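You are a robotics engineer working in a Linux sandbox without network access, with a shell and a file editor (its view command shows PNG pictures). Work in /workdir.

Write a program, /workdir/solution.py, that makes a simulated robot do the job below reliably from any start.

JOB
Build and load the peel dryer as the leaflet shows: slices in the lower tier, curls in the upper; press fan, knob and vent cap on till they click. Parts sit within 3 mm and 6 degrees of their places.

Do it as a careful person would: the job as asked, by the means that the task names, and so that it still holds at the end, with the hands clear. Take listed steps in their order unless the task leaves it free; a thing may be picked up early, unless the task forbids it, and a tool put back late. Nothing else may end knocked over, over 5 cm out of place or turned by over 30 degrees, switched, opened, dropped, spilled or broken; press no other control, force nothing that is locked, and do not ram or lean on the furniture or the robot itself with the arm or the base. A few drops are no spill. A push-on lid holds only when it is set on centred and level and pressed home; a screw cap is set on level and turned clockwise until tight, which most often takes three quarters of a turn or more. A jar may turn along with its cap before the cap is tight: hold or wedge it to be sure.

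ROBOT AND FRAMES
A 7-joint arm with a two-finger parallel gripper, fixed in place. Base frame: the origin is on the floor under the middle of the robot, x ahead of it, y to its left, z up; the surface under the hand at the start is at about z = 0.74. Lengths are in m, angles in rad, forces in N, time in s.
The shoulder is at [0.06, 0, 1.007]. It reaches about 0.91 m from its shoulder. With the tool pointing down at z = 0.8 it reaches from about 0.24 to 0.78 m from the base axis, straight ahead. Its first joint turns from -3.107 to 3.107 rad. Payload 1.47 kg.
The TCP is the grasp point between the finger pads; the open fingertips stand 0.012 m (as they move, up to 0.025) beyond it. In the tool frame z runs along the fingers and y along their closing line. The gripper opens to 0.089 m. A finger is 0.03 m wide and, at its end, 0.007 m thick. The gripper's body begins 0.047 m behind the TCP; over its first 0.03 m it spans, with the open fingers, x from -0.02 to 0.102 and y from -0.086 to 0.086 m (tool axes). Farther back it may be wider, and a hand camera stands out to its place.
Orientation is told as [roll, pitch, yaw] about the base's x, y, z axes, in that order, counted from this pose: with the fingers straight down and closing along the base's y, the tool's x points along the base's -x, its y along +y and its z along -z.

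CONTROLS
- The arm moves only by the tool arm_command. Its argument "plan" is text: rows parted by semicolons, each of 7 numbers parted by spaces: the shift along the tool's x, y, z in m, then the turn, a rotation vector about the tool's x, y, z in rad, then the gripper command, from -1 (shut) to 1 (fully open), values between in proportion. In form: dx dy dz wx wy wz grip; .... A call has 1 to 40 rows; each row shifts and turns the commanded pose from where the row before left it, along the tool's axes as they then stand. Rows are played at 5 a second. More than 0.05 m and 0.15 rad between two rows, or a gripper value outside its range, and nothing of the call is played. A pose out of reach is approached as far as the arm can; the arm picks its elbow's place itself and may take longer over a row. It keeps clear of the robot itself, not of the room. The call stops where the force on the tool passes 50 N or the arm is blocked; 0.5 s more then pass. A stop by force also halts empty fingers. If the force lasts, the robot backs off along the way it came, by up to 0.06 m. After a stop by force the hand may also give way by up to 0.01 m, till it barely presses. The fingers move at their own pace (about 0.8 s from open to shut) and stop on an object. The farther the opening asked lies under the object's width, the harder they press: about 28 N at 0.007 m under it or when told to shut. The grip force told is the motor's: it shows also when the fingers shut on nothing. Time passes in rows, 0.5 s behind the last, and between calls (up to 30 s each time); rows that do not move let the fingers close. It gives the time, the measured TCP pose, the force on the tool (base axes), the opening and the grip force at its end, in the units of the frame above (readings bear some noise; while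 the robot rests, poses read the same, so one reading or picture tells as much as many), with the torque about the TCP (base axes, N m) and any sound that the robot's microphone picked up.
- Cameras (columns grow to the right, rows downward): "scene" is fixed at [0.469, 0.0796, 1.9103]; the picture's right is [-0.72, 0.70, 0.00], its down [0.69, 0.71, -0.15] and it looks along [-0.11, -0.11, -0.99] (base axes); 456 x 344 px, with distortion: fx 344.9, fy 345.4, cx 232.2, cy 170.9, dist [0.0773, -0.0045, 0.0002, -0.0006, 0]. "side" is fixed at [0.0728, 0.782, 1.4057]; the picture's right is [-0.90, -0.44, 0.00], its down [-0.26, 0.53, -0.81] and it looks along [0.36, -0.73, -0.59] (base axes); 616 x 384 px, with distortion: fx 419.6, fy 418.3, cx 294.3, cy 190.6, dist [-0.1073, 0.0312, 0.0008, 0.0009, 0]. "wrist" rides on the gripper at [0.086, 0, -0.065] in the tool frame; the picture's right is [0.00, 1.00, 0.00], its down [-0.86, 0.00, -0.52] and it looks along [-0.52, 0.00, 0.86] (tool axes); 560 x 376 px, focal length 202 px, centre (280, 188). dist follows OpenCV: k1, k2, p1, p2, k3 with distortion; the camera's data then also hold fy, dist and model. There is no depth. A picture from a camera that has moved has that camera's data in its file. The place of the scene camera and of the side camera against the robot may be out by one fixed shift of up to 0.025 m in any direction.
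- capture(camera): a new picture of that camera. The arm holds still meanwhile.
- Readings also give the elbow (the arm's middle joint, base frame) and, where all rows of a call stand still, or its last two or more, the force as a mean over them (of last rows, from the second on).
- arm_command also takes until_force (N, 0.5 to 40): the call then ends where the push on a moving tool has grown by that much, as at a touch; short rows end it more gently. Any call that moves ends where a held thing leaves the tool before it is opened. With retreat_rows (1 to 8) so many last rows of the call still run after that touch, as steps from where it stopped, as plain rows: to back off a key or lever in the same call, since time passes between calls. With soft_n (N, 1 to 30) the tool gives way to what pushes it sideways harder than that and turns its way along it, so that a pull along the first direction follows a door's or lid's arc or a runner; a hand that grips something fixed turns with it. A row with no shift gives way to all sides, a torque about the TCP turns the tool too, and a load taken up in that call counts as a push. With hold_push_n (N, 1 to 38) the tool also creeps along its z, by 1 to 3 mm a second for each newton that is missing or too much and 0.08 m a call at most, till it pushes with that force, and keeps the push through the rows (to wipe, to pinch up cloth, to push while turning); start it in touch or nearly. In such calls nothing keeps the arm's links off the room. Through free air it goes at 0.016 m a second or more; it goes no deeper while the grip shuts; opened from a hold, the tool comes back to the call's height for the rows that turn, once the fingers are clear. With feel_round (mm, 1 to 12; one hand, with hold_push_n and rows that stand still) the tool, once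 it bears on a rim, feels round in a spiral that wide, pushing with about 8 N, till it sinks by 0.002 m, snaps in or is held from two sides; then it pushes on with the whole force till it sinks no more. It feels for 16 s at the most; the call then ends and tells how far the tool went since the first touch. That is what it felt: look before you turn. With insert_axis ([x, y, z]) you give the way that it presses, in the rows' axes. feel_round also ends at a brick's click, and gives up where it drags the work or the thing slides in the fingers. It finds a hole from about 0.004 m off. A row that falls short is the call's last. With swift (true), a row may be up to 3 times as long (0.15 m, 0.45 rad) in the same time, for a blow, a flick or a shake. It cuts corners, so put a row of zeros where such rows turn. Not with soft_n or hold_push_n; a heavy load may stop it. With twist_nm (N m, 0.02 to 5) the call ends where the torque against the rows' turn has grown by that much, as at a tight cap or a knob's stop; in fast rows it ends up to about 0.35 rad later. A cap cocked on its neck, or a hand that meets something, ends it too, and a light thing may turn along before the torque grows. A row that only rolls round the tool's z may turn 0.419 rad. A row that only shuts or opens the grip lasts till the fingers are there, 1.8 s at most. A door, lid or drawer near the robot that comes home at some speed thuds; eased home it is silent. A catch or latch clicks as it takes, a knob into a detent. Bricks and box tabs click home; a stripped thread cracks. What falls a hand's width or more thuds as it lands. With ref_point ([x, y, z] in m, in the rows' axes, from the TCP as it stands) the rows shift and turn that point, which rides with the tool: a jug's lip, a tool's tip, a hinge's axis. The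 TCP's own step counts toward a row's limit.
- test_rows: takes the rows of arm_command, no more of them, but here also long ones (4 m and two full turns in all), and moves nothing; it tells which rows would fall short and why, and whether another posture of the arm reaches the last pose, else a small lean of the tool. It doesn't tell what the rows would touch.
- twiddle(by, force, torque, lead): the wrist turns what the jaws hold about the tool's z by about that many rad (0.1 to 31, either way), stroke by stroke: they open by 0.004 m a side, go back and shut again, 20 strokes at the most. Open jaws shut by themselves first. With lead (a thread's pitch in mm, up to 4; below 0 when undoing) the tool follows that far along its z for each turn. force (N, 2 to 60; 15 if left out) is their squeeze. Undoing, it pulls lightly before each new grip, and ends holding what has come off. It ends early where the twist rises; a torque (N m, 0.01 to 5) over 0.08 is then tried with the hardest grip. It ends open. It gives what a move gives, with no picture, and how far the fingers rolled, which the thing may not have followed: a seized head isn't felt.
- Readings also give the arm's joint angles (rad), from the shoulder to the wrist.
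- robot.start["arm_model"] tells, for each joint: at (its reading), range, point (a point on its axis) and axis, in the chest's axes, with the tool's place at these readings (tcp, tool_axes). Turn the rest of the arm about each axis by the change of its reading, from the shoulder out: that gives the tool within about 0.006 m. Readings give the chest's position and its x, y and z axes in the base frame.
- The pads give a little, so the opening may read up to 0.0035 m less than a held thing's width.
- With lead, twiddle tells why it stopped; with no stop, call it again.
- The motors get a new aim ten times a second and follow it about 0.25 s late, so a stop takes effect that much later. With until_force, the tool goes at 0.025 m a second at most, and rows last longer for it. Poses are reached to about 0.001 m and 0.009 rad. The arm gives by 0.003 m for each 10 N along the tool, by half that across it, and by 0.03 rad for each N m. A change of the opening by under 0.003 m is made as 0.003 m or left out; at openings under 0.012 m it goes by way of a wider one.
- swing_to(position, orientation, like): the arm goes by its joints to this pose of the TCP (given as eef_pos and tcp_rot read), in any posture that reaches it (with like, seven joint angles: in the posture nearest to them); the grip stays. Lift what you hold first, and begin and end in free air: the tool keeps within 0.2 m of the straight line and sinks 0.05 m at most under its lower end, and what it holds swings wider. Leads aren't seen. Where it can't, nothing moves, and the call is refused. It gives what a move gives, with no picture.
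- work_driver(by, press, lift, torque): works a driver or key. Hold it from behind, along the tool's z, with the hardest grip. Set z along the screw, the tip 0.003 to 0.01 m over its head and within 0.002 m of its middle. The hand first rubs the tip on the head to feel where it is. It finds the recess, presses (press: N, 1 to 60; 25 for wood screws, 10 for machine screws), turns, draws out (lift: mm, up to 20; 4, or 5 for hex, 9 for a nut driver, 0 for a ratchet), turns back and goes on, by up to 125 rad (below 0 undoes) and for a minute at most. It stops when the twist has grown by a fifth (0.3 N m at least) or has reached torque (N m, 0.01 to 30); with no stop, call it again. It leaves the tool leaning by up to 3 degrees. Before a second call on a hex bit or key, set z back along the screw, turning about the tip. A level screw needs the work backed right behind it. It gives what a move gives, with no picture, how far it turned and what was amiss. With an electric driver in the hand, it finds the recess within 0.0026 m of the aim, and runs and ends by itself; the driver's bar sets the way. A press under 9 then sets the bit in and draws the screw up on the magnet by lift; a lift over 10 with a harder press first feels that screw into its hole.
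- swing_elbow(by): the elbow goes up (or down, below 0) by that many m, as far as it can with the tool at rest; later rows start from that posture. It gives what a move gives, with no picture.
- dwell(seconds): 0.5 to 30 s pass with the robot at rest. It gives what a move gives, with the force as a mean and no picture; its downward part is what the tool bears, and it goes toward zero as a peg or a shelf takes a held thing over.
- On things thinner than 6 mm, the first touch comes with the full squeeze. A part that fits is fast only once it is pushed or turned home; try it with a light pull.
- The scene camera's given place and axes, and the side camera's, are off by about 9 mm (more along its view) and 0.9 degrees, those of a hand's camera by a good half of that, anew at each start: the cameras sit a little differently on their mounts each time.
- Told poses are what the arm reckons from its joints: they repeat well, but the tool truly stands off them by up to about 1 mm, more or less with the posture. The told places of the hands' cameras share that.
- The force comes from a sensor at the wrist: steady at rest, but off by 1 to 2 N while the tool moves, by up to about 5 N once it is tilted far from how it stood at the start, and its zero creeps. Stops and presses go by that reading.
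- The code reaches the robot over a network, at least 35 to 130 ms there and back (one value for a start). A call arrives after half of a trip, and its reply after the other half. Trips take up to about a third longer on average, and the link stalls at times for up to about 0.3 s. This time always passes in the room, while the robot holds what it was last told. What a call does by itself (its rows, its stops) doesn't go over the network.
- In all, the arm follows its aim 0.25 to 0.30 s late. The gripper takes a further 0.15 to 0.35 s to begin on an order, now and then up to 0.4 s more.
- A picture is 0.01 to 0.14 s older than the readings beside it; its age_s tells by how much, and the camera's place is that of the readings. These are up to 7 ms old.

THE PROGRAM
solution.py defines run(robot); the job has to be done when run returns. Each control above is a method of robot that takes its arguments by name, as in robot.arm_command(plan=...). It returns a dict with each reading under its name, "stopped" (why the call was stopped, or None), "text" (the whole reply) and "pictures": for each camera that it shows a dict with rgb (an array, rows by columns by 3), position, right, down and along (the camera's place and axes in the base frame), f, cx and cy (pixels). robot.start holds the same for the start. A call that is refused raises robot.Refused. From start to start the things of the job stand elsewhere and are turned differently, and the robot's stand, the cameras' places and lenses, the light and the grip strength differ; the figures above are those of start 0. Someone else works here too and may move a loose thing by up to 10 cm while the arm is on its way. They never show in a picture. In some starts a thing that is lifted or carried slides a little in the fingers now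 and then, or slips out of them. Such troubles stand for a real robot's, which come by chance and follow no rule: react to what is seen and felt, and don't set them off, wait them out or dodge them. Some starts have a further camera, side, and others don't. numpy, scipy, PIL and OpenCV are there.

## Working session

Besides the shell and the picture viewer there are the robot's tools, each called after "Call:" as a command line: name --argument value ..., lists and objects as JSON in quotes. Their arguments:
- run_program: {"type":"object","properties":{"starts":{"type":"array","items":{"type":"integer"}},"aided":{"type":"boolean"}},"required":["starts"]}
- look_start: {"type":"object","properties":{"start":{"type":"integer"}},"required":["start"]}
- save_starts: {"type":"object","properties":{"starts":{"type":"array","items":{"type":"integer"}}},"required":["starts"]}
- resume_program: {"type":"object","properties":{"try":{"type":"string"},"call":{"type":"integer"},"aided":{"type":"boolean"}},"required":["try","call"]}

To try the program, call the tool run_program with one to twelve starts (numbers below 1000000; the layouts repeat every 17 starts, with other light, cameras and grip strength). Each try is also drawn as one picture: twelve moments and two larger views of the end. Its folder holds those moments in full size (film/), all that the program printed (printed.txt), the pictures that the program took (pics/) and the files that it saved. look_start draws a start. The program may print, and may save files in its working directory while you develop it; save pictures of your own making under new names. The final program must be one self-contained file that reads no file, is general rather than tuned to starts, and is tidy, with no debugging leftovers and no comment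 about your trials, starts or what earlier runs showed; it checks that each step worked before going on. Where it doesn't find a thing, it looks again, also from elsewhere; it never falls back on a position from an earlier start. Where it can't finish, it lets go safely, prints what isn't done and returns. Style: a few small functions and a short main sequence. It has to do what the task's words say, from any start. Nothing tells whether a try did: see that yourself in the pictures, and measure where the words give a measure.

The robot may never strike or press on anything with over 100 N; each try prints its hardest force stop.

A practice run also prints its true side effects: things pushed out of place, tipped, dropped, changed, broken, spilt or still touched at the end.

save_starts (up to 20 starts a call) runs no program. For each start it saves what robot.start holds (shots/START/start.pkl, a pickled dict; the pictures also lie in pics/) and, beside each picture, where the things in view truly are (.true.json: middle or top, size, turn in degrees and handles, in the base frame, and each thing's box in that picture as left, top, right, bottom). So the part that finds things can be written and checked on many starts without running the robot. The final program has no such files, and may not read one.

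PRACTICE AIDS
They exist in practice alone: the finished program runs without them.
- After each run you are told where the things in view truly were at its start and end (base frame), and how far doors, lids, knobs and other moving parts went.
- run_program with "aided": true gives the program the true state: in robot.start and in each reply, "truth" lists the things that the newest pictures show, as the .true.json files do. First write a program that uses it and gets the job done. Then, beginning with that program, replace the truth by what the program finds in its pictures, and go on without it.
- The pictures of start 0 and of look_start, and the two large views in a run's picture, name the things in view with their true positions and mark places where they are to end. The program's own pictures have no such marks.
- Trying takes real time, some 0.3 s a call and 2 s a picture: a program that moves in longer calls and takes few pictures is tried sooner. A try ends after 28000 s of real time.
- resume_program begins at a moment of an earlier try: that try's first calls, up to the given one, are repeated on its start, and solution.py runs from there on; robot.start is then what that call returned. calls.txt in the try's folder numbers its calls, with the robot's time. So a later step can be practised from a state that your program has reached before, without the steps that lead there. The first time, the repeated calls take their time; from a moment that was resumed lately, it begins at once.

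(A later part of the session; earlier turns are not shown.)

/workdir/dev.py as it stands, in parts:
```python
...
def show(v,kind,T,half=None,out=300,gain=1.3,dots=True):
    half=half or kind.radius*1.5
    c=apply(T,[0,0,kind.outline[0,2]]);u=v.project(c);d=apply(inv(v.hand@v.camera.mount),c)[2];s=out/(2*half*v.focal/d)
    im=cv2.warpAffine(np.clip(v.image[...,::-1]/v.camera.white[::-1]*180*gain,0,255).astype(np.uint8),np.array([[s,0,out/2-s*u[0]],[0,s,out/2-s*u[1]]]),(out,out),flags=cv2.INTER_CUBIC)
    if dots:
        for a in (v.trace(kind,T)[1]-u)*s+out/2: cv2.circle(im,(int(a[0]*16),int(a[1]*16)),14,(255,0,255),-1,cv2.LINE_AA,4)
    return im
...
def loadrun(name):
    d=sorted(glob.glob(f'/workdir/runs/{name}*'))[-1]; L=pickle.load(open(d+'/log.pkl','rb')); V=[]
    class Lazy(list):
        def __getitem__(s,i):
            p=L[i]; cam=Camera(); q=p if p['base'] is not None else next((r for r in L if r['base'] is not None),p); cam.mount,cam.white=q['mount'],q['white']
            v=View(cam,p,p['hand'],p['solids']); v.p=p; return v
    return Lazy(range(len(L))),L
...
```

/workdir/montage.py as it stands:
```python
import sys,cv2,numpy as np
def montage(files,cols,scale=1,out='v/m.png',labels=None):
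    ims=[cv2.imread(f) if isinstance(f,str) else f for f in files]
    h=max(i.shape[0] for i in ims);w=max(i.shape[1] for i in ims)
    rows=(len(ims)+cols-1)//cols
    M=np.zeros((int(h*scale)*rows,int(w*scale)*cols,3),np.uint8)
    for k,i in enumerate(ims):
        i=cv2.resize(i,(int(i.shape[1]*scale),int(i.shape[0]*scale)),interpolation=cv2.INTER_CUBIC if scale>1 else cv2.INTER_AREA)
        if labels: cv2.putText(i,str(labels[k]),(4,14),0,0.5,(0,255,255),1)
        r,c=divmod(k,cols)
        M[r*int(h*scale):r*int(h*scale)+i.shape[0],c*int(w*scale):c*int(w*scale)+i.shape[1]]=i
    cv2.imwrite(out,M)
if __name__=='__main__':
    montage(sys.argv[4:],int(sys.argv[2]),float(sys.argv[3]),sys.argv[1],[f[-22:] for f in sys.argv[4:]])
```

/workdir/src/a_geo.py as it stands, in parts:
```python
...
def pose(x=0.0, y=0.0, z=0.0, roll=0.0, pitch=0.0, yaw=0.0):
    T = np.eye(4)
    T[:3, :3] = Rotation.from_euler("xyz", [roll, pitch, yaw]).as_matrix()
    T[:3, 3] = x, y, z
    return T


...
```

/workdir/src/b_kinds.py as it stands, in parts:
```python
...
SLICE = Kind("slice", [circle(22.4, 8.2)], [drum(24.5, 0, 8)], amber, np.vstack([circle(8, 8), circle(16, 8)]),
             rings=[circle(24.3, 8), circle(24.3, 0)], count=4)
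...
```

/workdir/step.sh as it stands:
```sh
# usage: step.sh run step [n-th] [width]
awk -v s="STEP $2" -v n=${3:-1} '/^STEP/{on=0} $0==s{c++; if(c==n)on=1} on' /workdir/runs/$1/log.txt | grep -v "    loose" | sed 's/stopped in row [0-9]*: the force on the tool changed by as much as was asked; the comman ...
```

```bash
cd /workdir && for r in 018_start0 018_start1 018_start4 018_start8 021_start1 021_start2 021_start3 021_start5 021_start6 021_start7 021_start9 021_start10; do echo "== $r"; python - <<E
import re
step=''; last=''
for l in open('runs/$r/log.txt'):
    if l.startswith('STEP'): step=l.split()[1]
    if l.startswith('  ') and l[2]!=' ': ph=l.split()[0]
    m=re.match(r'    held (\[.*?\]) (\[.*?\]) .*true (\[.*\])?',l)
    if m:
        d=eval(m[2]); t=eval(m[3]) if m[3] else [0,0,0]
        if abs(d[2])>2 or abs(t[2])>2.2: print('   ',step,'slide',d,'res',t)
    if 'left the tool' in l: print('   ',step,ph,'LEFT',l.split('stopped')[0].strip(),re.findall(r'row \d+',l))
E
done 2>&1 | cut -c1-110
```

```text
== 018_start0
== 018_start1
    filter seat_part LEFT heard thud []
    slice take LEFT heard None ['row 3']
    slice slide [-0.2, -0.8, -0.0] res [1.8, 0.2, -3.2]
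    slice slide [-0.1, 0.3, -0.0] res [1.3, 0.6, -2.5]
    tier slide [-0.3, 1.0, -0.0] res [-0.2, -1.2, -4.1]
    tier slide [0.1, -0.1, -0.0] res [0.5, -1.6, -4.1]
    tier slide [0.1, -0.0, -0.0] res [0.6, -1.0, -4.5]
    tier slide [-0.3, 0.3, -0.0] res [0.3, -2.0, -4.0]
    tier slide [-0.2, 0.3, 0.0] res [1.3, -1.8, -4.0]
    tier slide [0.8, -0.5, -0.0] res [0.4, -1.3, -4.1]
    tier slide [0.3, 0.3, -0.0] res [-0.2, -1.5, -3.8]
    tier slide [-0.0, -0.0, -0.0] res [-0.1, -1.9, -3.8]
    tier slide [-0.1, -0.0, -0.0] res [-0.2, -1.2, -4.4]
    tier slide [-0.6, 0.2, -0.0] res [0.4, -2.2, -3.6]
    tier slide [-0.1, 0.0, -0.0] res [0.7, -1.1, -3.6]
    tier slide [0.7, -0.1, -0.0] res [-0.1, -1.6, -3.7]
    tier slide [-0.4, 0.4, -0.0] res [0.3, -1.4, -3.3]
    tier slide [-0.2, 0.0, -0.0] res [1.0, -1.8, -3.6]
    tier slide [-0.7, 0.3, -0.0] res [1.5, -2.0, -3.7]
    tier slide [-0.2, -0.3, -0.0] res [0.4, -1.7, -3.3]
    curl slide [0.6, 0.1, -3.4] res [-0.9, -0.1, 0.1]
    cap seat_part LEFT heard thud []
== 018_start4
    curl take LEFT heard None ['row 5']
== 018_start8
    filter slide [0.0, 0.0, 0.0] res [2.4, 1.1, -2.6]
    slice slide [1.1, 0.5, -2.7] res [-1.2, -0.4, 0.5]
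    slice take LEFT heard None ['row 3']
    curl take LEFT heard None ['row 3']
== 021_start1
    filter slide [0.0, 0.0, 0.0] res [-0.2, -0.4, 5.6]
    filter slide [0.0, 0.0, 0.0] res [-0.1, -0.6, 5.4]
    guard slide [-1.4, -0.2, 2.7] res [2.5, -0.5, -4.3]
    guard slide [1.3, 0.2, -2.7] res [0.6, -1.4, -0.9]
    guard slide [1.1, 0.1, -2.2] res [0.2, -1.2, 0.6]
    tier slide [0.4, 0.5, -5.9] res [0.3, -0.2, -0.3]
    slice take LEFT heard None ['row 3']
    slice take LEFT heard None ['row 3']
    slice take LEFT heard None ['row 3']
    slice slide [-0.1, -1.2, -0.0] res [1.4, 1.3, -2.8]
    slice slide [-0.0, 0.4, -0.0] res [1.5, 0.6, -2.4]
    slice take LEFT heard None ['row 3']
    slice seat_part LEFT heard None ['row 16']
    tier seat_part LEFT heard None ['row 8']
== 021_start2
    guard slide [-1.3, -0.0, 2.7] res [1.7, -0.9, -3.3]
    guard slide [2.3, -0.5, -0.8] res [-0.0, -0.0, -2.6]
== 021_start3
    fan slide [0.1, 0.5, -5.4] res [-0.3, -0.8, 0.5]
    tier seat_part LEFT heard None ['row 12']
== 021_start5
    fan slide [-0.1, -0.2, -0.1] res [-7.5, 32.2, 10.5]
    fan slide [-0.0, -0.1, -0.1] res [-2.3, 4.9, 2.8]
    fan slide [-0.0, -0.1, -0.0] res [6.2, -17.3, -11.1]
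    fan seat_part LEFT heard None ['row 4']
    guard slide [-1.7, -0.1, -9.3] res [2.0, 0.4, 8.9]
== 021_start6
    guard slide [-0.1, -0.5, -2.1] res [-1.0, 0.3, 1.2]
    slice take LEFT heard None ['row 1']
== 021_start7
    filter slide [0.0, 0.0, 0.0] res [0.2, 1.0, -3.4]
    guard slide [-1.7, 1.1, 3.0] res [1.7, -1.4, -1.6]
== 021_start9
    guard slide [-1.8, 0.2, 1.7] res [1.7, 0.5, -2.3]
== 021_start10
    tier slide [0.5, -0.2, -5.7] res [-2.2, -0.8, 0.8]
    slice take LEFT heard None ['row 3']
    slice take LEFT heard None ['row 3']
    slice take LEFT heard None ['row 3']
    slice take LEFT heard None ['row 3']
    slice take LEFT heard None ['row 3']
    slice take LEFT heard None ['row 3']
    slice slide [0.0, -0.2, 1.2] res [-1.0, -0.7, 3.7]
    slice slide [0.3, 0.5, 0.1] res [-1.6, -1.0, 2.5]
```

```bash
cd /workdir
cat > t.py <<'E'
from dev import *
V,L=loadrun('021_start1')
for i in (62,67,68,74,78): print(i,[(t['centre'],t['tilt']) for t in L[i]['truth'] if t['name']=='mandarin slice' and t['centre'][2]<.8])
P=[T for k,T,s in L[67]['loose'] if k=='slice'][0]
a=[show(V[i],SLICE,P,half=60,out=300) for i in (62,63,67,68)]
V,L=loadrun('021_start6'); B=L[46]['base']
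print([(t['centre'],t['tilt']) for t in L[47]['truth'] if t['name']=='mandarin slice'][:1])
b=[show(V[i],SLICE,pose(542,-64,813),half=50,out=300,dots=False) for i in (42,45,46,47)]
cv2.imwrite('v/a.png',np.vstack([np.hstack(a),np.hstack(b)]))
E
python t.py; sh step.sh 021_start10 knob 1 170 | grep -v "track\|pic\|drift" | head -24;  sh step.sh 021_start9 curl 1 170 | grep -v "track\|drift" | tail -22 | head -14
```

```text
62 [([0.363, -0.186, 0.759], 0), ([0.363, -0.266, 0.759], 0), ([0.363, -0.346, 0.759], 0), ([0.363, -0.426, 0.759], 0)]
67 [([0.363, -0.186, 0.759], 0), ([0.363, -0.266, 0.759], 0), ([0.363, -0.346, 0.759], 0), ([0.363, -0.426, 0.759], 0)]
68 [([0.363, -0.186, 0.759], 0), ([0.363, -0.266, 0.759], 0), ([0.363, -0.346, 0.759], 0), ([0.363, -0.426, 0.759], 0)]
74 [([0.363, -0.186, 0.759], 0), ([0.363, -0.266, 0.759], 0), ([0.363, -0.346, 0.759], 0), ([0.363, -0.426, 0.759], 0)]
78 [([0.363, -0.266, 0.759], 0), ([0.363, -0.346, 0.759], 0), ([0.363, -0.426, 0.759], 0)]
[([0.544, -0.063, 0.818], 176)]
STEP knob
  take call 70
    grip plan [-0.0,0.0,29.8,-0.0,0.0,135.0] part [512.7,-437.0,748.7,0.0,0.0,0.0] cpu 0.2
      grip 43 -> 42.8 0.1
    grip plan [-1.6,2.3,29.6,1.5,8.0,135.4] part [511.0,-435.0,748.5,6.7,4.7,2.0] cpu 0.1
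    grip plan [0.0,-0.0,29.8,0.0,0.0,135.0] part [512.2,-437.1,747.7,-0.0,-0.0,2.0] cpu 0.1
       TOUCH [-0.2,-0.1,0.7] [0.06,0.0,0.01]
      move (2.5,) 5N False left [-0.4,0.1,-7.4] F [-0.2,-0.1,0.7]
   !! take the fingers met something on the way to the knob
  recover call 78
  let_go call 78
      grip 46.8 -> 46.8 0.0
  inspect 0 built; awry [] loose [] true []
  take call 85
    grip plan [0.0,-0.0,29.8,-0.0,-0.0,135.0] part [512.2,-437.1,747.7,-0.0,-0.0,2.0] cpu 0.2
      grip 43 -> 42.8 0.1
    grip plan [0.0,0.0,29.8,0.0,0.0,135.0] part [512.1,-437.2,748.0,0.0,-0.0,2.0] cpu 0.1
    grip plan [-0.0,0.0,29.8,0.0,0.0,135.0] part [512.2,-437.3,748.3,-0.0,-0.0,2.0] cpu 0.1
       TOUCH [-0.2,-0.1,0.7] [0.04,0.0,0.01]
      move (2.5,) 5N False left [-0.6,-0.2,-7.2] F [-0.2,-0.1,0.7]
   !! take the fingers met something on the way to the knob
  recover call 93
  let_go call 93
      grip 46.8 -> 46.8 0.0
   !! take there is no way to grip the curl
  recover call 515
  let_go call 515
      grip 53.2 -> 53.2 0.1
    pic 116 call 520 t 1097.8 [499.7,60.4,997.0,0.1,11.3,-172.1]
    pic 117 call 522 t 1099.3 [584.3,72.2,966.5,0.1,11.2,-172.1]
  inspect 3 built; awry [] loose [] true [[0.9,-0.7,-0.4],[-0.1,-0.3,-0.5],[0.2,-0.6,-0.5]]
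  take call 522
    grip plan [4.9,5.5,33.3,-19.0,26.3,-64.8] part [290.5,-82.8,747.3,-6.0,-23.6,5.5] cpu 3.7
    pic 118 call 524 t 1111.3 [324.5,-135.4,918.0,0.0,9.8,-54.7]
      grip 49.5 -> 49.2 0.1
    grip plan [5.2,3.9,33.6,-17.9,30.2,-64.1] part [290.8,-83.8,747.2,-10.0,-24.4,6.5] cpu 2.7
    pic 119 call 527 t 1117.3 [286.1,-81.3,823.2,-0.0,9.8,-53.5]
   !! plan_grip there is no way to grip the curl
```

View /workdir/v/a.png

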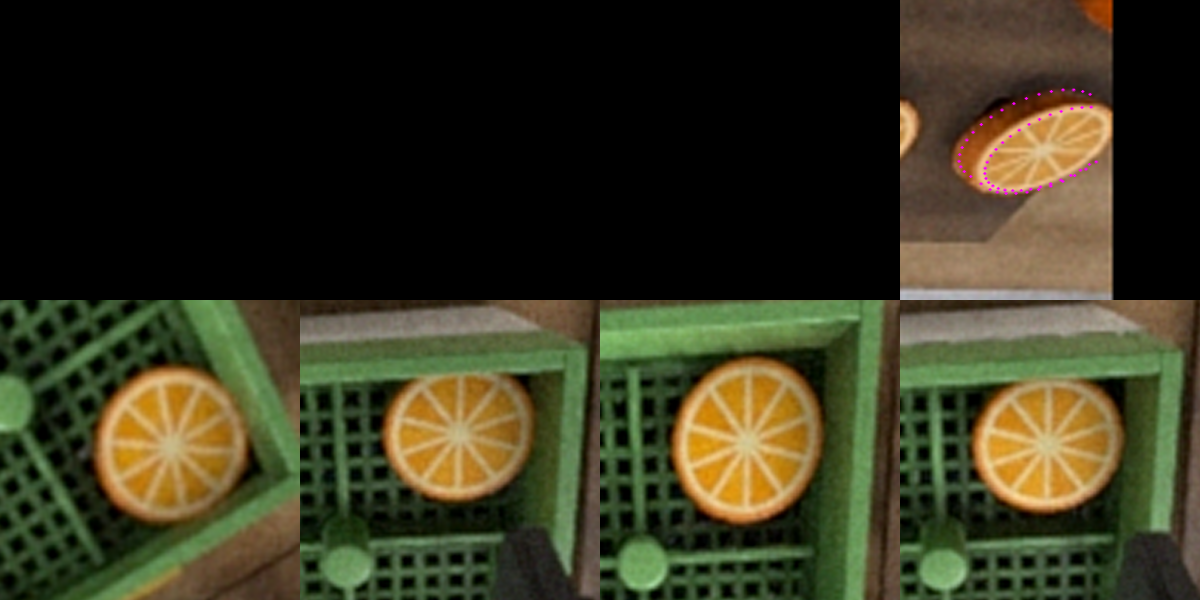

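```bash
cd /workdir && ls && wc -l src/*.py && cat src/a_geo.py src/b_kinds.py
```

```text
arm0.py
bench_at.py
build.sh
cal.pkl
cal0.pkl
cal3.pkl
data.py
debug.py
dev.py
edge.py
exp_head.py
kin.py
last.sh
lib.py
m1.py
m3.py
m5.py
mkcal.py
montage.py
mv.py
old
pics
r5.py
resume.py
runs
shots
show.py
solution.py
src
start0
step.sh
survey.pkl
t.py
t2.py
t3.py
t4.py
v
x.py
x0.py
  161 src/a_geo.py
  151 src/b_kinds.py
  193 src/c_vision.py
   32 src/d_world.py
  110 src/e_arm.py
  178 src/f_bench.py
  389 src/g_job.py
 1214 total
"""Builds and loads the peel dryer, guided by the hand camera and by touch.

Lengths are in mm. A pose is a 4x4 matrix. The hand's frame has z up along the fingers, y along their closing
line and the camera on its -x side; a part's frame lies at the middle of its underside.
"""
from contextlib import suppress
from copy import copy
from dataclasses import dataclass, field
from itertools import product

import cv2
import numpy as np
from numpy import pi, radians
from numpy.linalg import inv, norm
from scipy.optimize import least_squares
from scipy.spatial.transform import Rotation

TABLE = 740.0
SHOULDER = np.array([60.0, 0.0])


class Trouble(Exception):
    """A step did not work."""


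# ---------------------------------------------------------------- geometry

def pose(x=0.0, y=0.0, z=0.0, roll=0.0, pitch=0.0, yaw=0.0):
    T = np.eye(4)
    T[:3, :3] = Rotation.from_euler("xyz", [roll, pitch, yaw]).as_matrix()
    T[:3, 3] = x, y, z
    return T


def numbers(T):
    """The six arguments of pose() that give T."""
    return np.r_[T[:3, 3], Rotation.from_matrix(T[:3, :3]).as_euler("xyz")]


def apply(T, points):
    return np.asarray(points, float) @ T[:3, :3].T + T[:3, 3]


def bearing(T):
    return np.arctan2(T[1, 3] - SHOULDER[1], T[0, 3] - SHOULDER[0])


def angle(A, B):
    return Rotation.from_matrix(A[:3, :3].T @ B[:3, :3]).magnitude()


def apart(A, B):
    return norm(A[:2, 3] - B[:2, 3])


def distance(A, B):
    return norm(A[:3, 3] - B[:3, 3])


def twist(A, B):
    """The shift and the rotation vector that lead from A to B, in A's axes."""
    change = inv(A) @ B
    return np.r_[change[:3, 3], Rotation.from_matrix(change[:3, :3]).as_rotvec()]


def between(A, B, pace):
    """Poses on the straight way from A to B, at most pace mm apart, without A."""
    change, poses = twist(A, B), []
    count = int(max(distance(A, B) / pace, angle(A, B) / min(0.05, pace / 80))) + 1
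    for k in range(1, count + 1):
        T = pose(*change[:3] * k / count)
        T[:3, :3] = Rotation.from_rotvec(change[3:] * k / count).as_matrix()
        poses.append(A @ T)
    return poses


def leaning(T, tilts, count):
    """T tilted about its point 10 mm up, by each of the tilts in count directions."""
    return [T @ pose(z=10, roll=tilt * np.cos(a), pitch=tilt * np.sin(a)) @ pose(z=-10)
            for tilt in tilts for a in np.arange(count) * 2 * pi / count]


def levelled(T):
    return pose(*apply(T, [0, 0, 10]), yaw=numbers(T)[5]) @ pose(z=-10)


def line(a, b, count=16):
    """Points along an edge, each followed by the edge's direction."""
    a, b = np.array(a, float), np.array(b, float)
    return np.c_[np.linspace(a, b, count + 2)[1:-1], np.tile((b - a) / norm(b - a), (count, 1))]


def frame(x, y, z):
    corners = [(x, y, z), (-x, y, z), (-x, -y, z), (x, -y, z)]
    return np.vstack([line(a, b, int(np.clip(norm(np.subtract(a, b)) / 4, 7, 24)))
                      for a, b in zip(corners, corners[1:] + corners[:1])])


def circle(radius, z, count=40):
    a = np.arange(count) * 2 * pi / count
    return np.c_[radius * np.cos(a), radius * np.sin(a), z + 0 * a, -np.sin(a), np.cos(a), 0 * a]


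def box(x0, x1, y0, y1, z0, z1):
    """A convex solid: rows of planes that are negative inside."""
    return np.c_[np.vstack([np.eye(3), -np.eye(3)]), [-x1, -y1, -z1, x0, y0, z0]]


def drum(radius, z0, z1):
    return np.vstack([np.c_[circle(1, 0, 16)[:, :3], np.full(16, -radius)], [0, 0, 1, -z1], [0, 0, -1, z0]])


def walls(outer, inner, z0, z1):
    return [box(inner, outer, -outer, outer, z0, z1) @ pose(yaw=k * pi / 2) for k in range(4)]


def moved(solids, T):
    back = inv(T)
    return [solid @ back for solid in solids]


def clearance(points, solids):
    return min((s[:, :3] @ points.T + s[:, 3:]).max(axis=0).min() for s in solids)


def hidden(points, eye, solids):
    """Which points the solids hide from the eye."""
    found = np.zeros(len(points), bool)
    for s in solids:
        here, slope = points @ s[:, :3].T + s[:, 3] + 0.4, (eye - points) @ s[:, :3].T + 1e-9
        enter = np.where(slope < 0, -here / slope, 0).max(axis=1)
        found |= enter < np.where(slope > 0, -here / slope, 1).min(axis=1)
    return found


def fingertip(opening):
    """How far the fingertips stand beyond the grasp point."""
    return np.sqrt(55 ** 2 - (opening / 2 - 9) ** 2) - 30


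def hand_solids(opening):
    """What the fingers hide from the camera."""
    low, half = -fingertip(opening), opening / 2
    finger = [box(-17, 17, half, half + 9, low - 2, 20), box(-17, 17, half, half + 16, low + 5, 45),
              box(-22, 22, half, half + 45, low + 42, 90)]
    return finger + moved(finger, pose(yaw=pi))


def shell(x0, x1, y0, y1, z0, z1, pitch):
    """Points on the faces of a box."""
    axes = [np.linspace(a, b, int((b - a) / pitch) + 2) for a, b in ((x0, x1), (y0, y1), (z0, z1))]
    points = np.array(list(product(*axes)))
    return points[((points == [x0, y0, z0]) | (points == [x1, y1, z1])).any(axis=1)]


def hand_points(opening):
    """Points on the fingers, the gripper's body and the wrist."""
    low, half = -fingertip(opening), opening / 2
    finger = np.vstack([shell(-15, 15, half, half + 7, low, low + 7, 3.5), shell(-15, 15, half, half + 13.3, low + 7, low + 38, 6),
                        shell(-19, 19, half + 8, half + 42, low + 38, 50, 12)])
    return np.vstack([finger, finger * [1, -1, 1], shell(-102, 20, -86, 86, 47, 77, 22), shell(-55, 55, -55, 55, 77, 280, 50)])
# ---------------------------------------------------------------- the parts

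def green(r, g, b):
    return g > 1.15 * np.maximum(r, b)


def blue(r, g, b):
    return (b > 1.4 * r) & (b > 1.15 * g)


def orange(r, g, b):
    return (b < 0.4 * r) & (g < 0.64 * r)


def amber(r, g, b):
    return (b < 0.6 * r) & (g > 0.62 * r) & (g < 0.88 * r) & (r > 0.6)


def yellow(r, g, b):
    return (b < 0.42 * r) & (g > 0.76 * r)


def grey(r, g, b):
    return np.minimum(np.minimum(r, g), b) > 0.7 * np.maximum(np.maximum(r, g), b)


def white(r, g, b):
    return grey(r, g, b) & (g > 0.6)


def dark(r, g, b):
    return grey(r, g, b) & (g < 0.6)


@dataclass(eq=False)
class Kind:
    """A part's looks and shape.

    rings: show only in its silhouette. patch: points of its colour, of which this share must show it.
    period: the turn after which it looks the same, 0 if it is round. tilt: the least tilt that a fit can tell.
    """
    name: str
    edges: list
    solids: list
    colour: object
    patch: np.ndarray
    rings: list = ()
    period: float = 0.0
    count: int = 1
    share: float = 0.8
    tilt: float = 0.14

    def __post_init__(self):
        self.outline = [*self.edges, *self.rings][0]
        self.edges, self.rings = (np.vstack([np.zeros((0, 6)), *part]) for part in (self.edges, self.rings))
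        points = np.vstack([self.edges, self.rings])[:, :3]
        self.radius, self.bounds = norm(points[:, :2], axis=1).max(), np.vstack([points[::3], points[::3] * [1, 1, 0]])
        self.turns = [pose(yaw=yaw) for yaw in np.arange(0, 2 * pi - 0.01, self.period or pi / 12)]


BASE = Kind("base", [np.vstack([frame(70, 70, 72), frame(64, 64, 72)]), frame(58, 58, 20.6)],
            walls(70, 64, 0, 72) + walls(64, 58, 0, 48) + [box(-70, 70, -118, -70, 0, 26), box(70, 86, -29, 29, 0, 36)],
            grey, frame(67, 67, 72), period=pi / 2)
LEAFLET = Kind("leaflet", [line((0, -210, 5), (0, 210, 5), 80), line((0, -210, 5), (153, -210, 260), 40), line((0, 210, 5), (153, 210, 260), 40)],
               [np.vstack([box(0, 200, -210, 210, 0, 260), [-0.857, 0, 0.515, -2.6]])], white, line((12, -200, 5), (12, 200, 5), 40), period=pi)
FILTER = Kind("filter", [frame(4, 25, 54), *(line((x, y, 14), (x, y, 54), 6) for x in (4, -4) for y in (25, -25)),
                         *(line((-3.5, y, 0), (3.5, y, 0), 7) for y in (25, -25))],
              [box(-4, 4, -25, 25, 0, 54)], yellow, frame(1.5, 21, 54), period=pi)
FALLEN = Kind("fallen filter", [frame(27, 25, 8), frame(27, 25, 0)], [box(-27, 27, -25, 25, 0, 8)], yellow,
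              line((20, -18, 8), (20, 18, 8)), period=2 * pi, tilt=0.06)
KNOB = Kind("knob", [circle(12.5, 17)], [drum(13, 0, 17)], orange, np.vstack([circle(3, 17), circle(8, 17)]),
            rings=[circle(12.5, 17), circle(13.6, 0.5)])
FAN = Kind("fan", [circle(29.2, 1.5), circle(8.9, 20.7, 20)], [drum(9, 0, 20.7), drum(28, 0, 1.5)], blue, circle(20, 2))
GUARD = Kind("guard", [frame(63, 63, 3), circle(9, 15.5, 20)], [box(-63, 63, -63, 63, 0, 3), drum(9, 3, 15.5)], dark,
             frame(60, 60, 3), period=pi / 2, tilt=0.03)
TIER = Kind("tier", [np.vstack([frame(70, 70, 40), frame(64, 64, 40)]), circle(8, 30, 20), frame(70, 70, 6)],
            walls(70, 64, 6, 40) + [box(-64, 64, -64, 64, 0, 7), box(-60, 60, -1.5, 1.5, 7, 15), box(-1.5, 1.5, -60, 60, 7, 15), drum(8, 7, 30)],
            green, frame(67, 67, 40), period=pi / 2, count=2, tilt=0.03)
SLICE = Kind("slice", [circle(22.4, 8.2)], [drum(24.5, 0, 8)], amber, np.vstack([circle(8, 8), circle(16, 8)]),
             rings=[circle(24.3, 8), circle(24.3, 0)], count=4)
CURL = Kind("curl", [circle(14.6, 20.3)], [drum(20, 0, 20.3)], orange, circle(18.5, 16),
            rings=[circle(np.sqrt(20.1 ** 2 - (z - 10.3) ** 2), z) for z in np.linspace(0, 20.6, 5)], count=4, share=0.4, tilt=0.23)
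LID = Kind("lid", [frame(70, 70, 9.5), circle(16, 22), circle(12.4, 22)], [box(-70, 70, -70, 70, 0, 9.5), drum(16, 9, 22)], white,
           circle(14.2, 22), period=pi / 2, tilt=0.03)
CAP = Kind("cap", [], [drum(19, 9, 20)], green, circle(14.5, 20), rings=[circle(19, 17.8), circle(19, 9)])
LOOSE = [FILTER, FALLEN, KNOB, FAN, GUARD, TIER, SLICE, CURL, LID, CAP]


@dataclass
class Grip:
    """How a part is gripped.

    width: across the grip. tips: height of the fingertips on the part. offsets, spins: the shifts and turns of the
    fingers that may be used. soft: whether it is food. upright: the part's own frame, where it is found lying.
    """
    width: float
    tips: float
    offsets: tuple = (0,)
    spins: tuple = tuple(np.arange(24) * pi / 12)
    soft: bool = False
    upright: np.ndarray = field(default_factory=pose)


GRIPS = {FILTER: Grip(8, 45, spins=(pi / 2, -pi / 2)), FALLEN: Grip(50, 2, (19, -19), (0, pi), upright=pose(-27, 0, 4, pitch=pi / 2)),
         KNOB: Grip(27, 5), FAN: Grip(18, 12), GUARD: Grip(18, 5), TIER: Grip(16, 17.5), LID: Grip(32, 12), CAP: Grip(38, 11),
         SLICE: Grip(49, 2.5, (11, -11), soft=True), CURL: Grip(39.5, 6.5, (7, -7), soft=True)}


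@dataclass
class Step:
    """Where a part goes.

    seats: places in the base's frame. entry: how far above its seat the part first meets the dryer.
    fall: how far above its seat it is let go. way: the stages by which it is rocked into its opening.
    top: where it is pressed home. clicks: whether it clicks then.
    """
    kind: Kind
    seats: list
    entry: float
    fall: float = 0.0
    way: list = ()
    top: tuple = ()
    clicks: bool = False

    def __post_init__(self):
        self.soft, self.forms = GRIPS[self.kind].soft, (FILTER, FALLEN) if self.kind is FILTER else (self.kind,)


def quarters(z):
    return [pose(x, y, z) for x in (31, -31) for y in (31, -31)]


def rocked(x, y, stages):
    """Poses that lead a part's corner (x, y) in first, from its shift (dx, dy, dz) and the part's tilt in degrees."""
    return [pose(x + dx, y + dy, dz, -radians(roll), radians(pitch)) @ pose(-x, -y) for dx, dy, dz, roll, pitch in stages]


INTO_POCKET = rocked(4, 25, [(-2, -3, 4, 5, 9), (-2, -3, -1.8, 5, 9), (0.8, -3, -2, 5, 9), (0.8, -3, -3, 5, 0),
                             (0.3, 0, -3, 5, 0), (0.3, 0, -3, 0, 0), (0.2, 0, -4.2, 0, 0)])
INTO_FRAME = rocked(63, 63, [(-3, -3, 5, 4, 4), (-3, -3, -3, 4, 4), (1.3, 1.3, -3, 4, 4), (1.2, 1.2, -3.6, 0, 0), (0, 0, -4.2, 0, 0)])

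STEPS = [Step(FILTER, [pose(78.7, 0, 6)], 32, fall=22, way=INTO_POCKET, top=(9.6, 0, 54)),
         Step(KNOB, [pose(38, -97, 27)], 9, top=(0, 0, 17), clicks=True),
         Step(FAN, [pose(z=24.5)], 9.5, top=(0, 0, 21), clicks=True),
         Step(GUARD, [pose(z=48)], 24, way=INTO_FRAME),
         Step(TIER, [pose(z=66)], 6, way=INTO_FRAME),
         Step(SLICE, quarters(73), 8, fall=7),
         Step(TIER, [pose(z=100)], 6, way=INTO_FRAME),
         Step(CURL, quarters(107), 8, fall=3),
         Step(LID, [pose(z=134)], 6, way=INTO_FRAME),
         Step(CAP, [pose(z=148)], 8, top=(0, 0, 20), clicks=True)]
```

```bash
cd /workdir && cat src/c_vision.py src/d_world.py
```

```text
# ---------------------------------------------------------------- seeing

SURE = 0.45
TRUST = 0.75


class Camera:
    """Where the camera sits on the hand, and what white looks like to it."""
    def __init__(self):
        self.mount = pose(-86.35, 0, 64.45, pitch=radians(-31.15)) @ pose(roll=pi, yaw=pi / 2)
        self.white = np.full(3, 0.7, np.float32)


@dataclass(eq=False)
class Thing:
    kind: Kind
    pose: np.ndarray
    score: float = 1.0

    def solids(self):
        return moved(self.kind.solids, self.pose)


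def sample(image, uv):
    uv = uv.astype(np.float32)
    return cv2.remap(image, uv[..., 0], uv[..., 1], cv2.INTER_CUBIC, borderMode=cv2.BORDER_REPLICATE)


def grain(image, faint=0.12):
    """Per pixel, the cosine and sine of twice the edge's direction, fading where the edge is faint."""
    soft = cv2.GaussianBlur(np.log(np.maximum(image, 0) + 0.1), (0, 0), 0.6)
    gx, gy = cv2.Sobel(soft, -1, 1, 0, scale=0.25), cv2.Sobel(soft, -1, 0, 1, scale=0.25)
    xx, xy, yy = (gx * gx).sum(-1), (gx * gy).sum(-1), (gy * gy).sum(-1)
    return np.dstack([yy - xx, -2 * xy]) / (xx + yy + faint ** 2)[..., None]


def doubled(direction):
    angle = 2 * np.arctan2(direction[:, 1], direction[:, 0])
    return np.c_[np.cos(angle), np.sin(angle)]


class View:
    """One picture, with the hand's pose and the solids that may hide things in it."""
    def __init__(self, camera, picture, hand, solids):
        self.camera, self.hand, self.solids = camera, hand, solids
        self.image = picture["rgb"].astype(np.float32) / 255
        self.focal, self.centre = picture["f"], np.array([picture["cx"], picture["cy"]])
        self.light, self.grain = self.image ** 2.2, grain(self.image)

    def behind(self, solids):
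        view = copy(self)
        view.solids = self.solids + solids
        return view

    def in_hand(self, solids):
        view = copy(self)
        view.hand, view.solids = np.eye(4), solids
        return view

    def project(self, points):
        seen = apply(inv(self.hand @ self.camera.mount), points)
        return seen[..., :2] / np.maximum(seen[..., 2:], 1) * self.focal + self.centre

    def inside(self, uv):
        return ((uv > 4) & (uv < np.array(self.image.shape[1::-1]) - 5)).all(axis=-1)

    def colours(self, points):
        return sample(self.image, self.project(points)) / self.camera.white

    def sees(self, points, solids=()):
        eye = (self.hand @ self.camera.mount)[:3, 3]
        return self.inside(self.project(points)) & ~hidden(points, eye, [*self.solids, *solids])

    def tints(self, colour, points):
        """For each of the points that is in sight, whether it has the colour."""
        return colour(*self.colours(points[None])[0].T)[self.sees(points)]

    def trace(self, kind, T):
        """The edge points of a part at T that are in sight, their pixels and their directions."""
        edges = kind.edges[self.sees(apply(T, kind.edges[:, :3]), moved(kind.solids, T))]
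        if len(kind.rings):
            hull = kind.rings[cv2.convexHull(self.project(apply(T, kind.rings[:, :3])).astype(np.float32), returnPoints=False)[:, 0], :3]
            way = np.r_[0, np.cumsum(norm(np.diff(hull, axis=0, append=hull[:1]), axis=1))]
            here, ahead, behind = (np.array([np.interp(np.arange(40) * way[-1] / 40 + shift, way[:-1], c, period=way[-1]) for c in hull.T]).T
                                   for shift in (0, 1.5, -1.5))
            edges = np.vstack([edges, np.c_[here, ahead - behind][self.sees(apply(T, here))]])
        uv = self.project(apply(T, edges[:, :3]))
        along = self.project(apply(T, edges[:, :3] + 0.1 * edges[:, 3:])) - uv
        return edges[:, :3], uv, along / (norm(along, axis=1, keepdims=True) + 1e-9)

    def marks(self, kind, T, window):
        """Edge points of the part, the picture's strongest edge near each, and that edge's normal."""
        points, uv, along = self.trace(kind, T)
        across, steps = along[:, ::-1] * [1, -1], np.arange(-window - 1, window + 1.1, 0.25)
        if not len(uv):
            return points, uv, across
        probe = uv[:, None] + steps[:, None] * across[:, None]
        profile = sum(sample(self.light, probe + k * along[:, None]) for k in (-1, 0, 1)) / 3
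        contrast = norm(profile[:, 6:] - profile[:, :-6], axis=-1)
        middle = contrast[:, 1:-1]
        peaks = np.where((middle >= contrast[:, 2:]) & (middle > contrast[:, :-2]), middle, 0)
        best = (peaks * np.exp(-(steps[4:-4] / window) ** 2)).argmax(axis=1)
        rows = np.arange(len(uv))
        a, b, c = (contrast[rows, best + k] for k in range(3))
        shift = steps[best + 4] + 0.125 * (a - c) / np.minimum(a - 2 * b + c, -1e-6)
        ok = peaks[rows, best] > 0.1 * profile.mean(axis=(1, 2))
        return points[ok], (uv + shift[:, None] * across)[ok], across[ok]

    def search(self, kind, T, span):
        """Likely poses of a part within span of T, in T's plane, the best first."""
        cell = 1.0 if span + kind.radius < 100 else max(2.0, kind.radius / 55)
        size = int(kind.radius / cell) + 2
        axis = np.arange(-int(span / cell) - size, int(span / cell) + size + 1) * cell
        grid = apply(T, np.dstack([*np.meshgrid(axis, axis), np.full((len(axis),) * 2, kind.outline[0, 2])]))
        flat, valid = self.colours(grid), self.inside(self.project(grid))
        layers = [*np.moveaxis(grain(flat) * valid[..., None], -1, 0), kind.colour(*np.moveaxis(flat, -1, 0)) & valid]

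        def response(layer, points, weights):
            kernel = np.zeros((2 * size + 1,) * 2, np.float32)
            np.add.at(kernel, tuple(np.rint(points[:, 1::-1] / cell).astype(int).T + size), weights / len(points))
            return cv2.filter2D(layer.astype(np.float32), -1, kernel, borderType=cv2.BORDER_CONSTANT)

        yaws, scores = np.arange(-kind.period / 2, kind.period / 2 + 1e-6, 2.5 * cell / kind.radius), []
        for yaw in yaws:
            turn = pose(yaw=yaw)
            points, weights = apply(turn, kind.outline[:, :3]), doubled(apply(turn, kind.outline[:, 3:]))
            shape = response(layers[0], points, weights[:, 0]) + response(layers[1], points, weights[:, 1])
            scores.append(shape * np.minimum(0.15 + 2 * response(layers[2], apply(turn, kind.patch[:, :3]), 1), 1))
        best, found = np.max(scores, axis=0), []
        best[np.hypot(*np.meshgrid(axis, axis)) > span] = 0
        while len(found) < kind.count + 2 and best.max() > 0.15:
            row, column = np.unravel_index(best.argmax(), best.shape)
            found.append(T @ pose(axis[column], axis[row], yaw=yaws[np.argmax([s[row, column] for s in scores])]))
            cv2.circle(best, (int(column), int(row)), size, 0, -1)
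        return found


def fit(kind, T, views, slack):
    """Settles a part's pose on its edges; slack tells how far each of the six numbers may be out."""
    x, slack = np.zeros(6), np.asarray(slack, float) + 1e-9
    for window in (4, 3, 2.5, 2, 1.5, 1.5):
        marks = [view.marks(kind, T @ pose(*x), window) for view in views]

        def misses(x):
            at = T @ pose(*x)
            return np.concatenate([((view.project(apply(at, points)) - uv) * across).sum(axis=1)
                                   for view, (points, uv, across) in zip(views, marks)])

        miss, step = misses(x), np.zeros(6)
        J = np.array([misses(x + d) - miss for d in np.eye(6) * 1e-4]).T / 1e-4
        for _ in range(4):
            weighted = J.T / (1 + ((miss + J @ step) * 4 / window) ** 2)
            step = -np.linalg.solve(weighted @ J + np.diag(slack ** -2), weighted @ miss + x * slack ** -2)
        x = x + step
    return T @ pose(*x)


def support(kind, T, views):
    """How well the pictures bear out a part at T, from 0 to 1."""
    votes = []
    for view in views:
        _, uv, along = view.trace(kind, T)
        if len(uv):
            votes.extend((sample(view.grain, uv[None])[0] * doubled(along)).sum(axis=1))
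    return np.sum(votes) / (len(votes) + 0.1 * len(kind.outline))


def likeness(kind, T, views, trust=0.0):
    """The support of the part's edges, scaled down as far as trust where its colour is missing."""
    tints = np.concatenate([view.tints(kind.colour, apply(T, kind.patch[:, :3])) for view in views])
    return support(kind, T, views) * min(1.0, trust + tints.sum() / (kind.share * max(len(tints), 1)))


def settle(kind, T, views, heights=(0,), trust=0.0, tilts=(0.4,)):
    """The best fit near T: level, tried from several heights along the line of sight, or else plainly tilted."""
    def fitted(start, tilt):
        return fit(kind, start, views, [6, 6, 6 if len(views) > 1 else 1, tilt, tilt, 0.1 * bool(kind.period)])

    ray = (views[0].hand @ views[0].camera.mount - T)[:3, 3]
    fits = [fitted(pose(*ray * height / ray[2]) @ levelled(T), 0.002) for height in heights]
    starts = [T] + leaning(levelled(T), () if kind.period else tilts, 6)
    fits += [F for F in (fitted(start, kind.tilt * len(tilts)) for start in starts) if F[2, 2] < np.cos(kind.tilt)]
    things = [Thing(kind, F, likeness(kind, F, views, trust)) for F in fits]
    return max(things, key=lambda thing: thing.score - 0.03 * (thing.pose[2, 2] < np.cos(kind.tilt)))


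def distinct(things):
    """The things that are seen well enough; of those that claim the same place, the best seen."""
    kept = []
    for thing in sorted(things, key=lambda thing: -thing.score):
        if thing.score > SURE and all(apart(thing.pose, other.pose) > min(thing.kind.radius, other.kind.radius) for other in kept):
            kept.append(thing)
    return kept


def nearest_turn(T, like, period):
    """The pose that looks the same as T and is turned most nearly as like is."""
    turn = numbers(inv(T) @ like)[5]
    return T @ pose(yaw=np.round(turn / period) * period if period else turn)


def calibrate(camera, views, base):
    """Finds the camera's true place on the hand from views of the base, and returns the base's pose."""
    marks, mount = [], camera.mount
    for view in views:
        fits = [fit(BASE, T, [view], [9, 9, 9, 0.03, 0.03, 0.1])
                for height in (-14, -7, 0, 7, 14) for T in view.search(BASE, base @ pose(z=height), 30)[:1]]
        best = max(fits, key=lambda T: support(BASE, T, [view]), default=base)
        if support(BASE, best, [view]) > 0.7:
            marks.append((view, *view.marks(BASE, nearest_turn(best, base, BASE.period), 1.5)))
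    if len(marks) < 4:
        raise Trouble("the base is not clearly seen")

    def misses(x):
        camera.mount, at = mount @ pose(*x[:6]), base @ pose(*x[6:])
        return np.concatenate([((view.project(apply(at, points)) - uv) * across).sum(axis=1) for view, points, uv, across in marks]
                              + [x / [6, 6, 9, 0.02, 0.02, 0.02, 50, 50, 0.01, 0.001, 0.001, 0.2]])

    x = least_squares(misses, np.zeros(12), x_scale="jac", loss="soft_l1", f_scale=0.4).x
    camera.mount, base = mount @ pose(*x[:6]), base @ pose(*x[6:])
    rim = np.vstack([view.colours(apply(base, BASE.patch[None, :, :3]))[0] for view, *_ in marks])
    camera.white = camera.white * np.median(rim, axis=0)
    panel = line((-60, -95, 26), (60, -95, 26))[:, :3]
    return max((base @ pose(yaw=k * pi / 2) for k in range(4)),
               key=lambda T: sum(view.tints(white, apply(T, panel)).sum() for view, *_ in marks))
```

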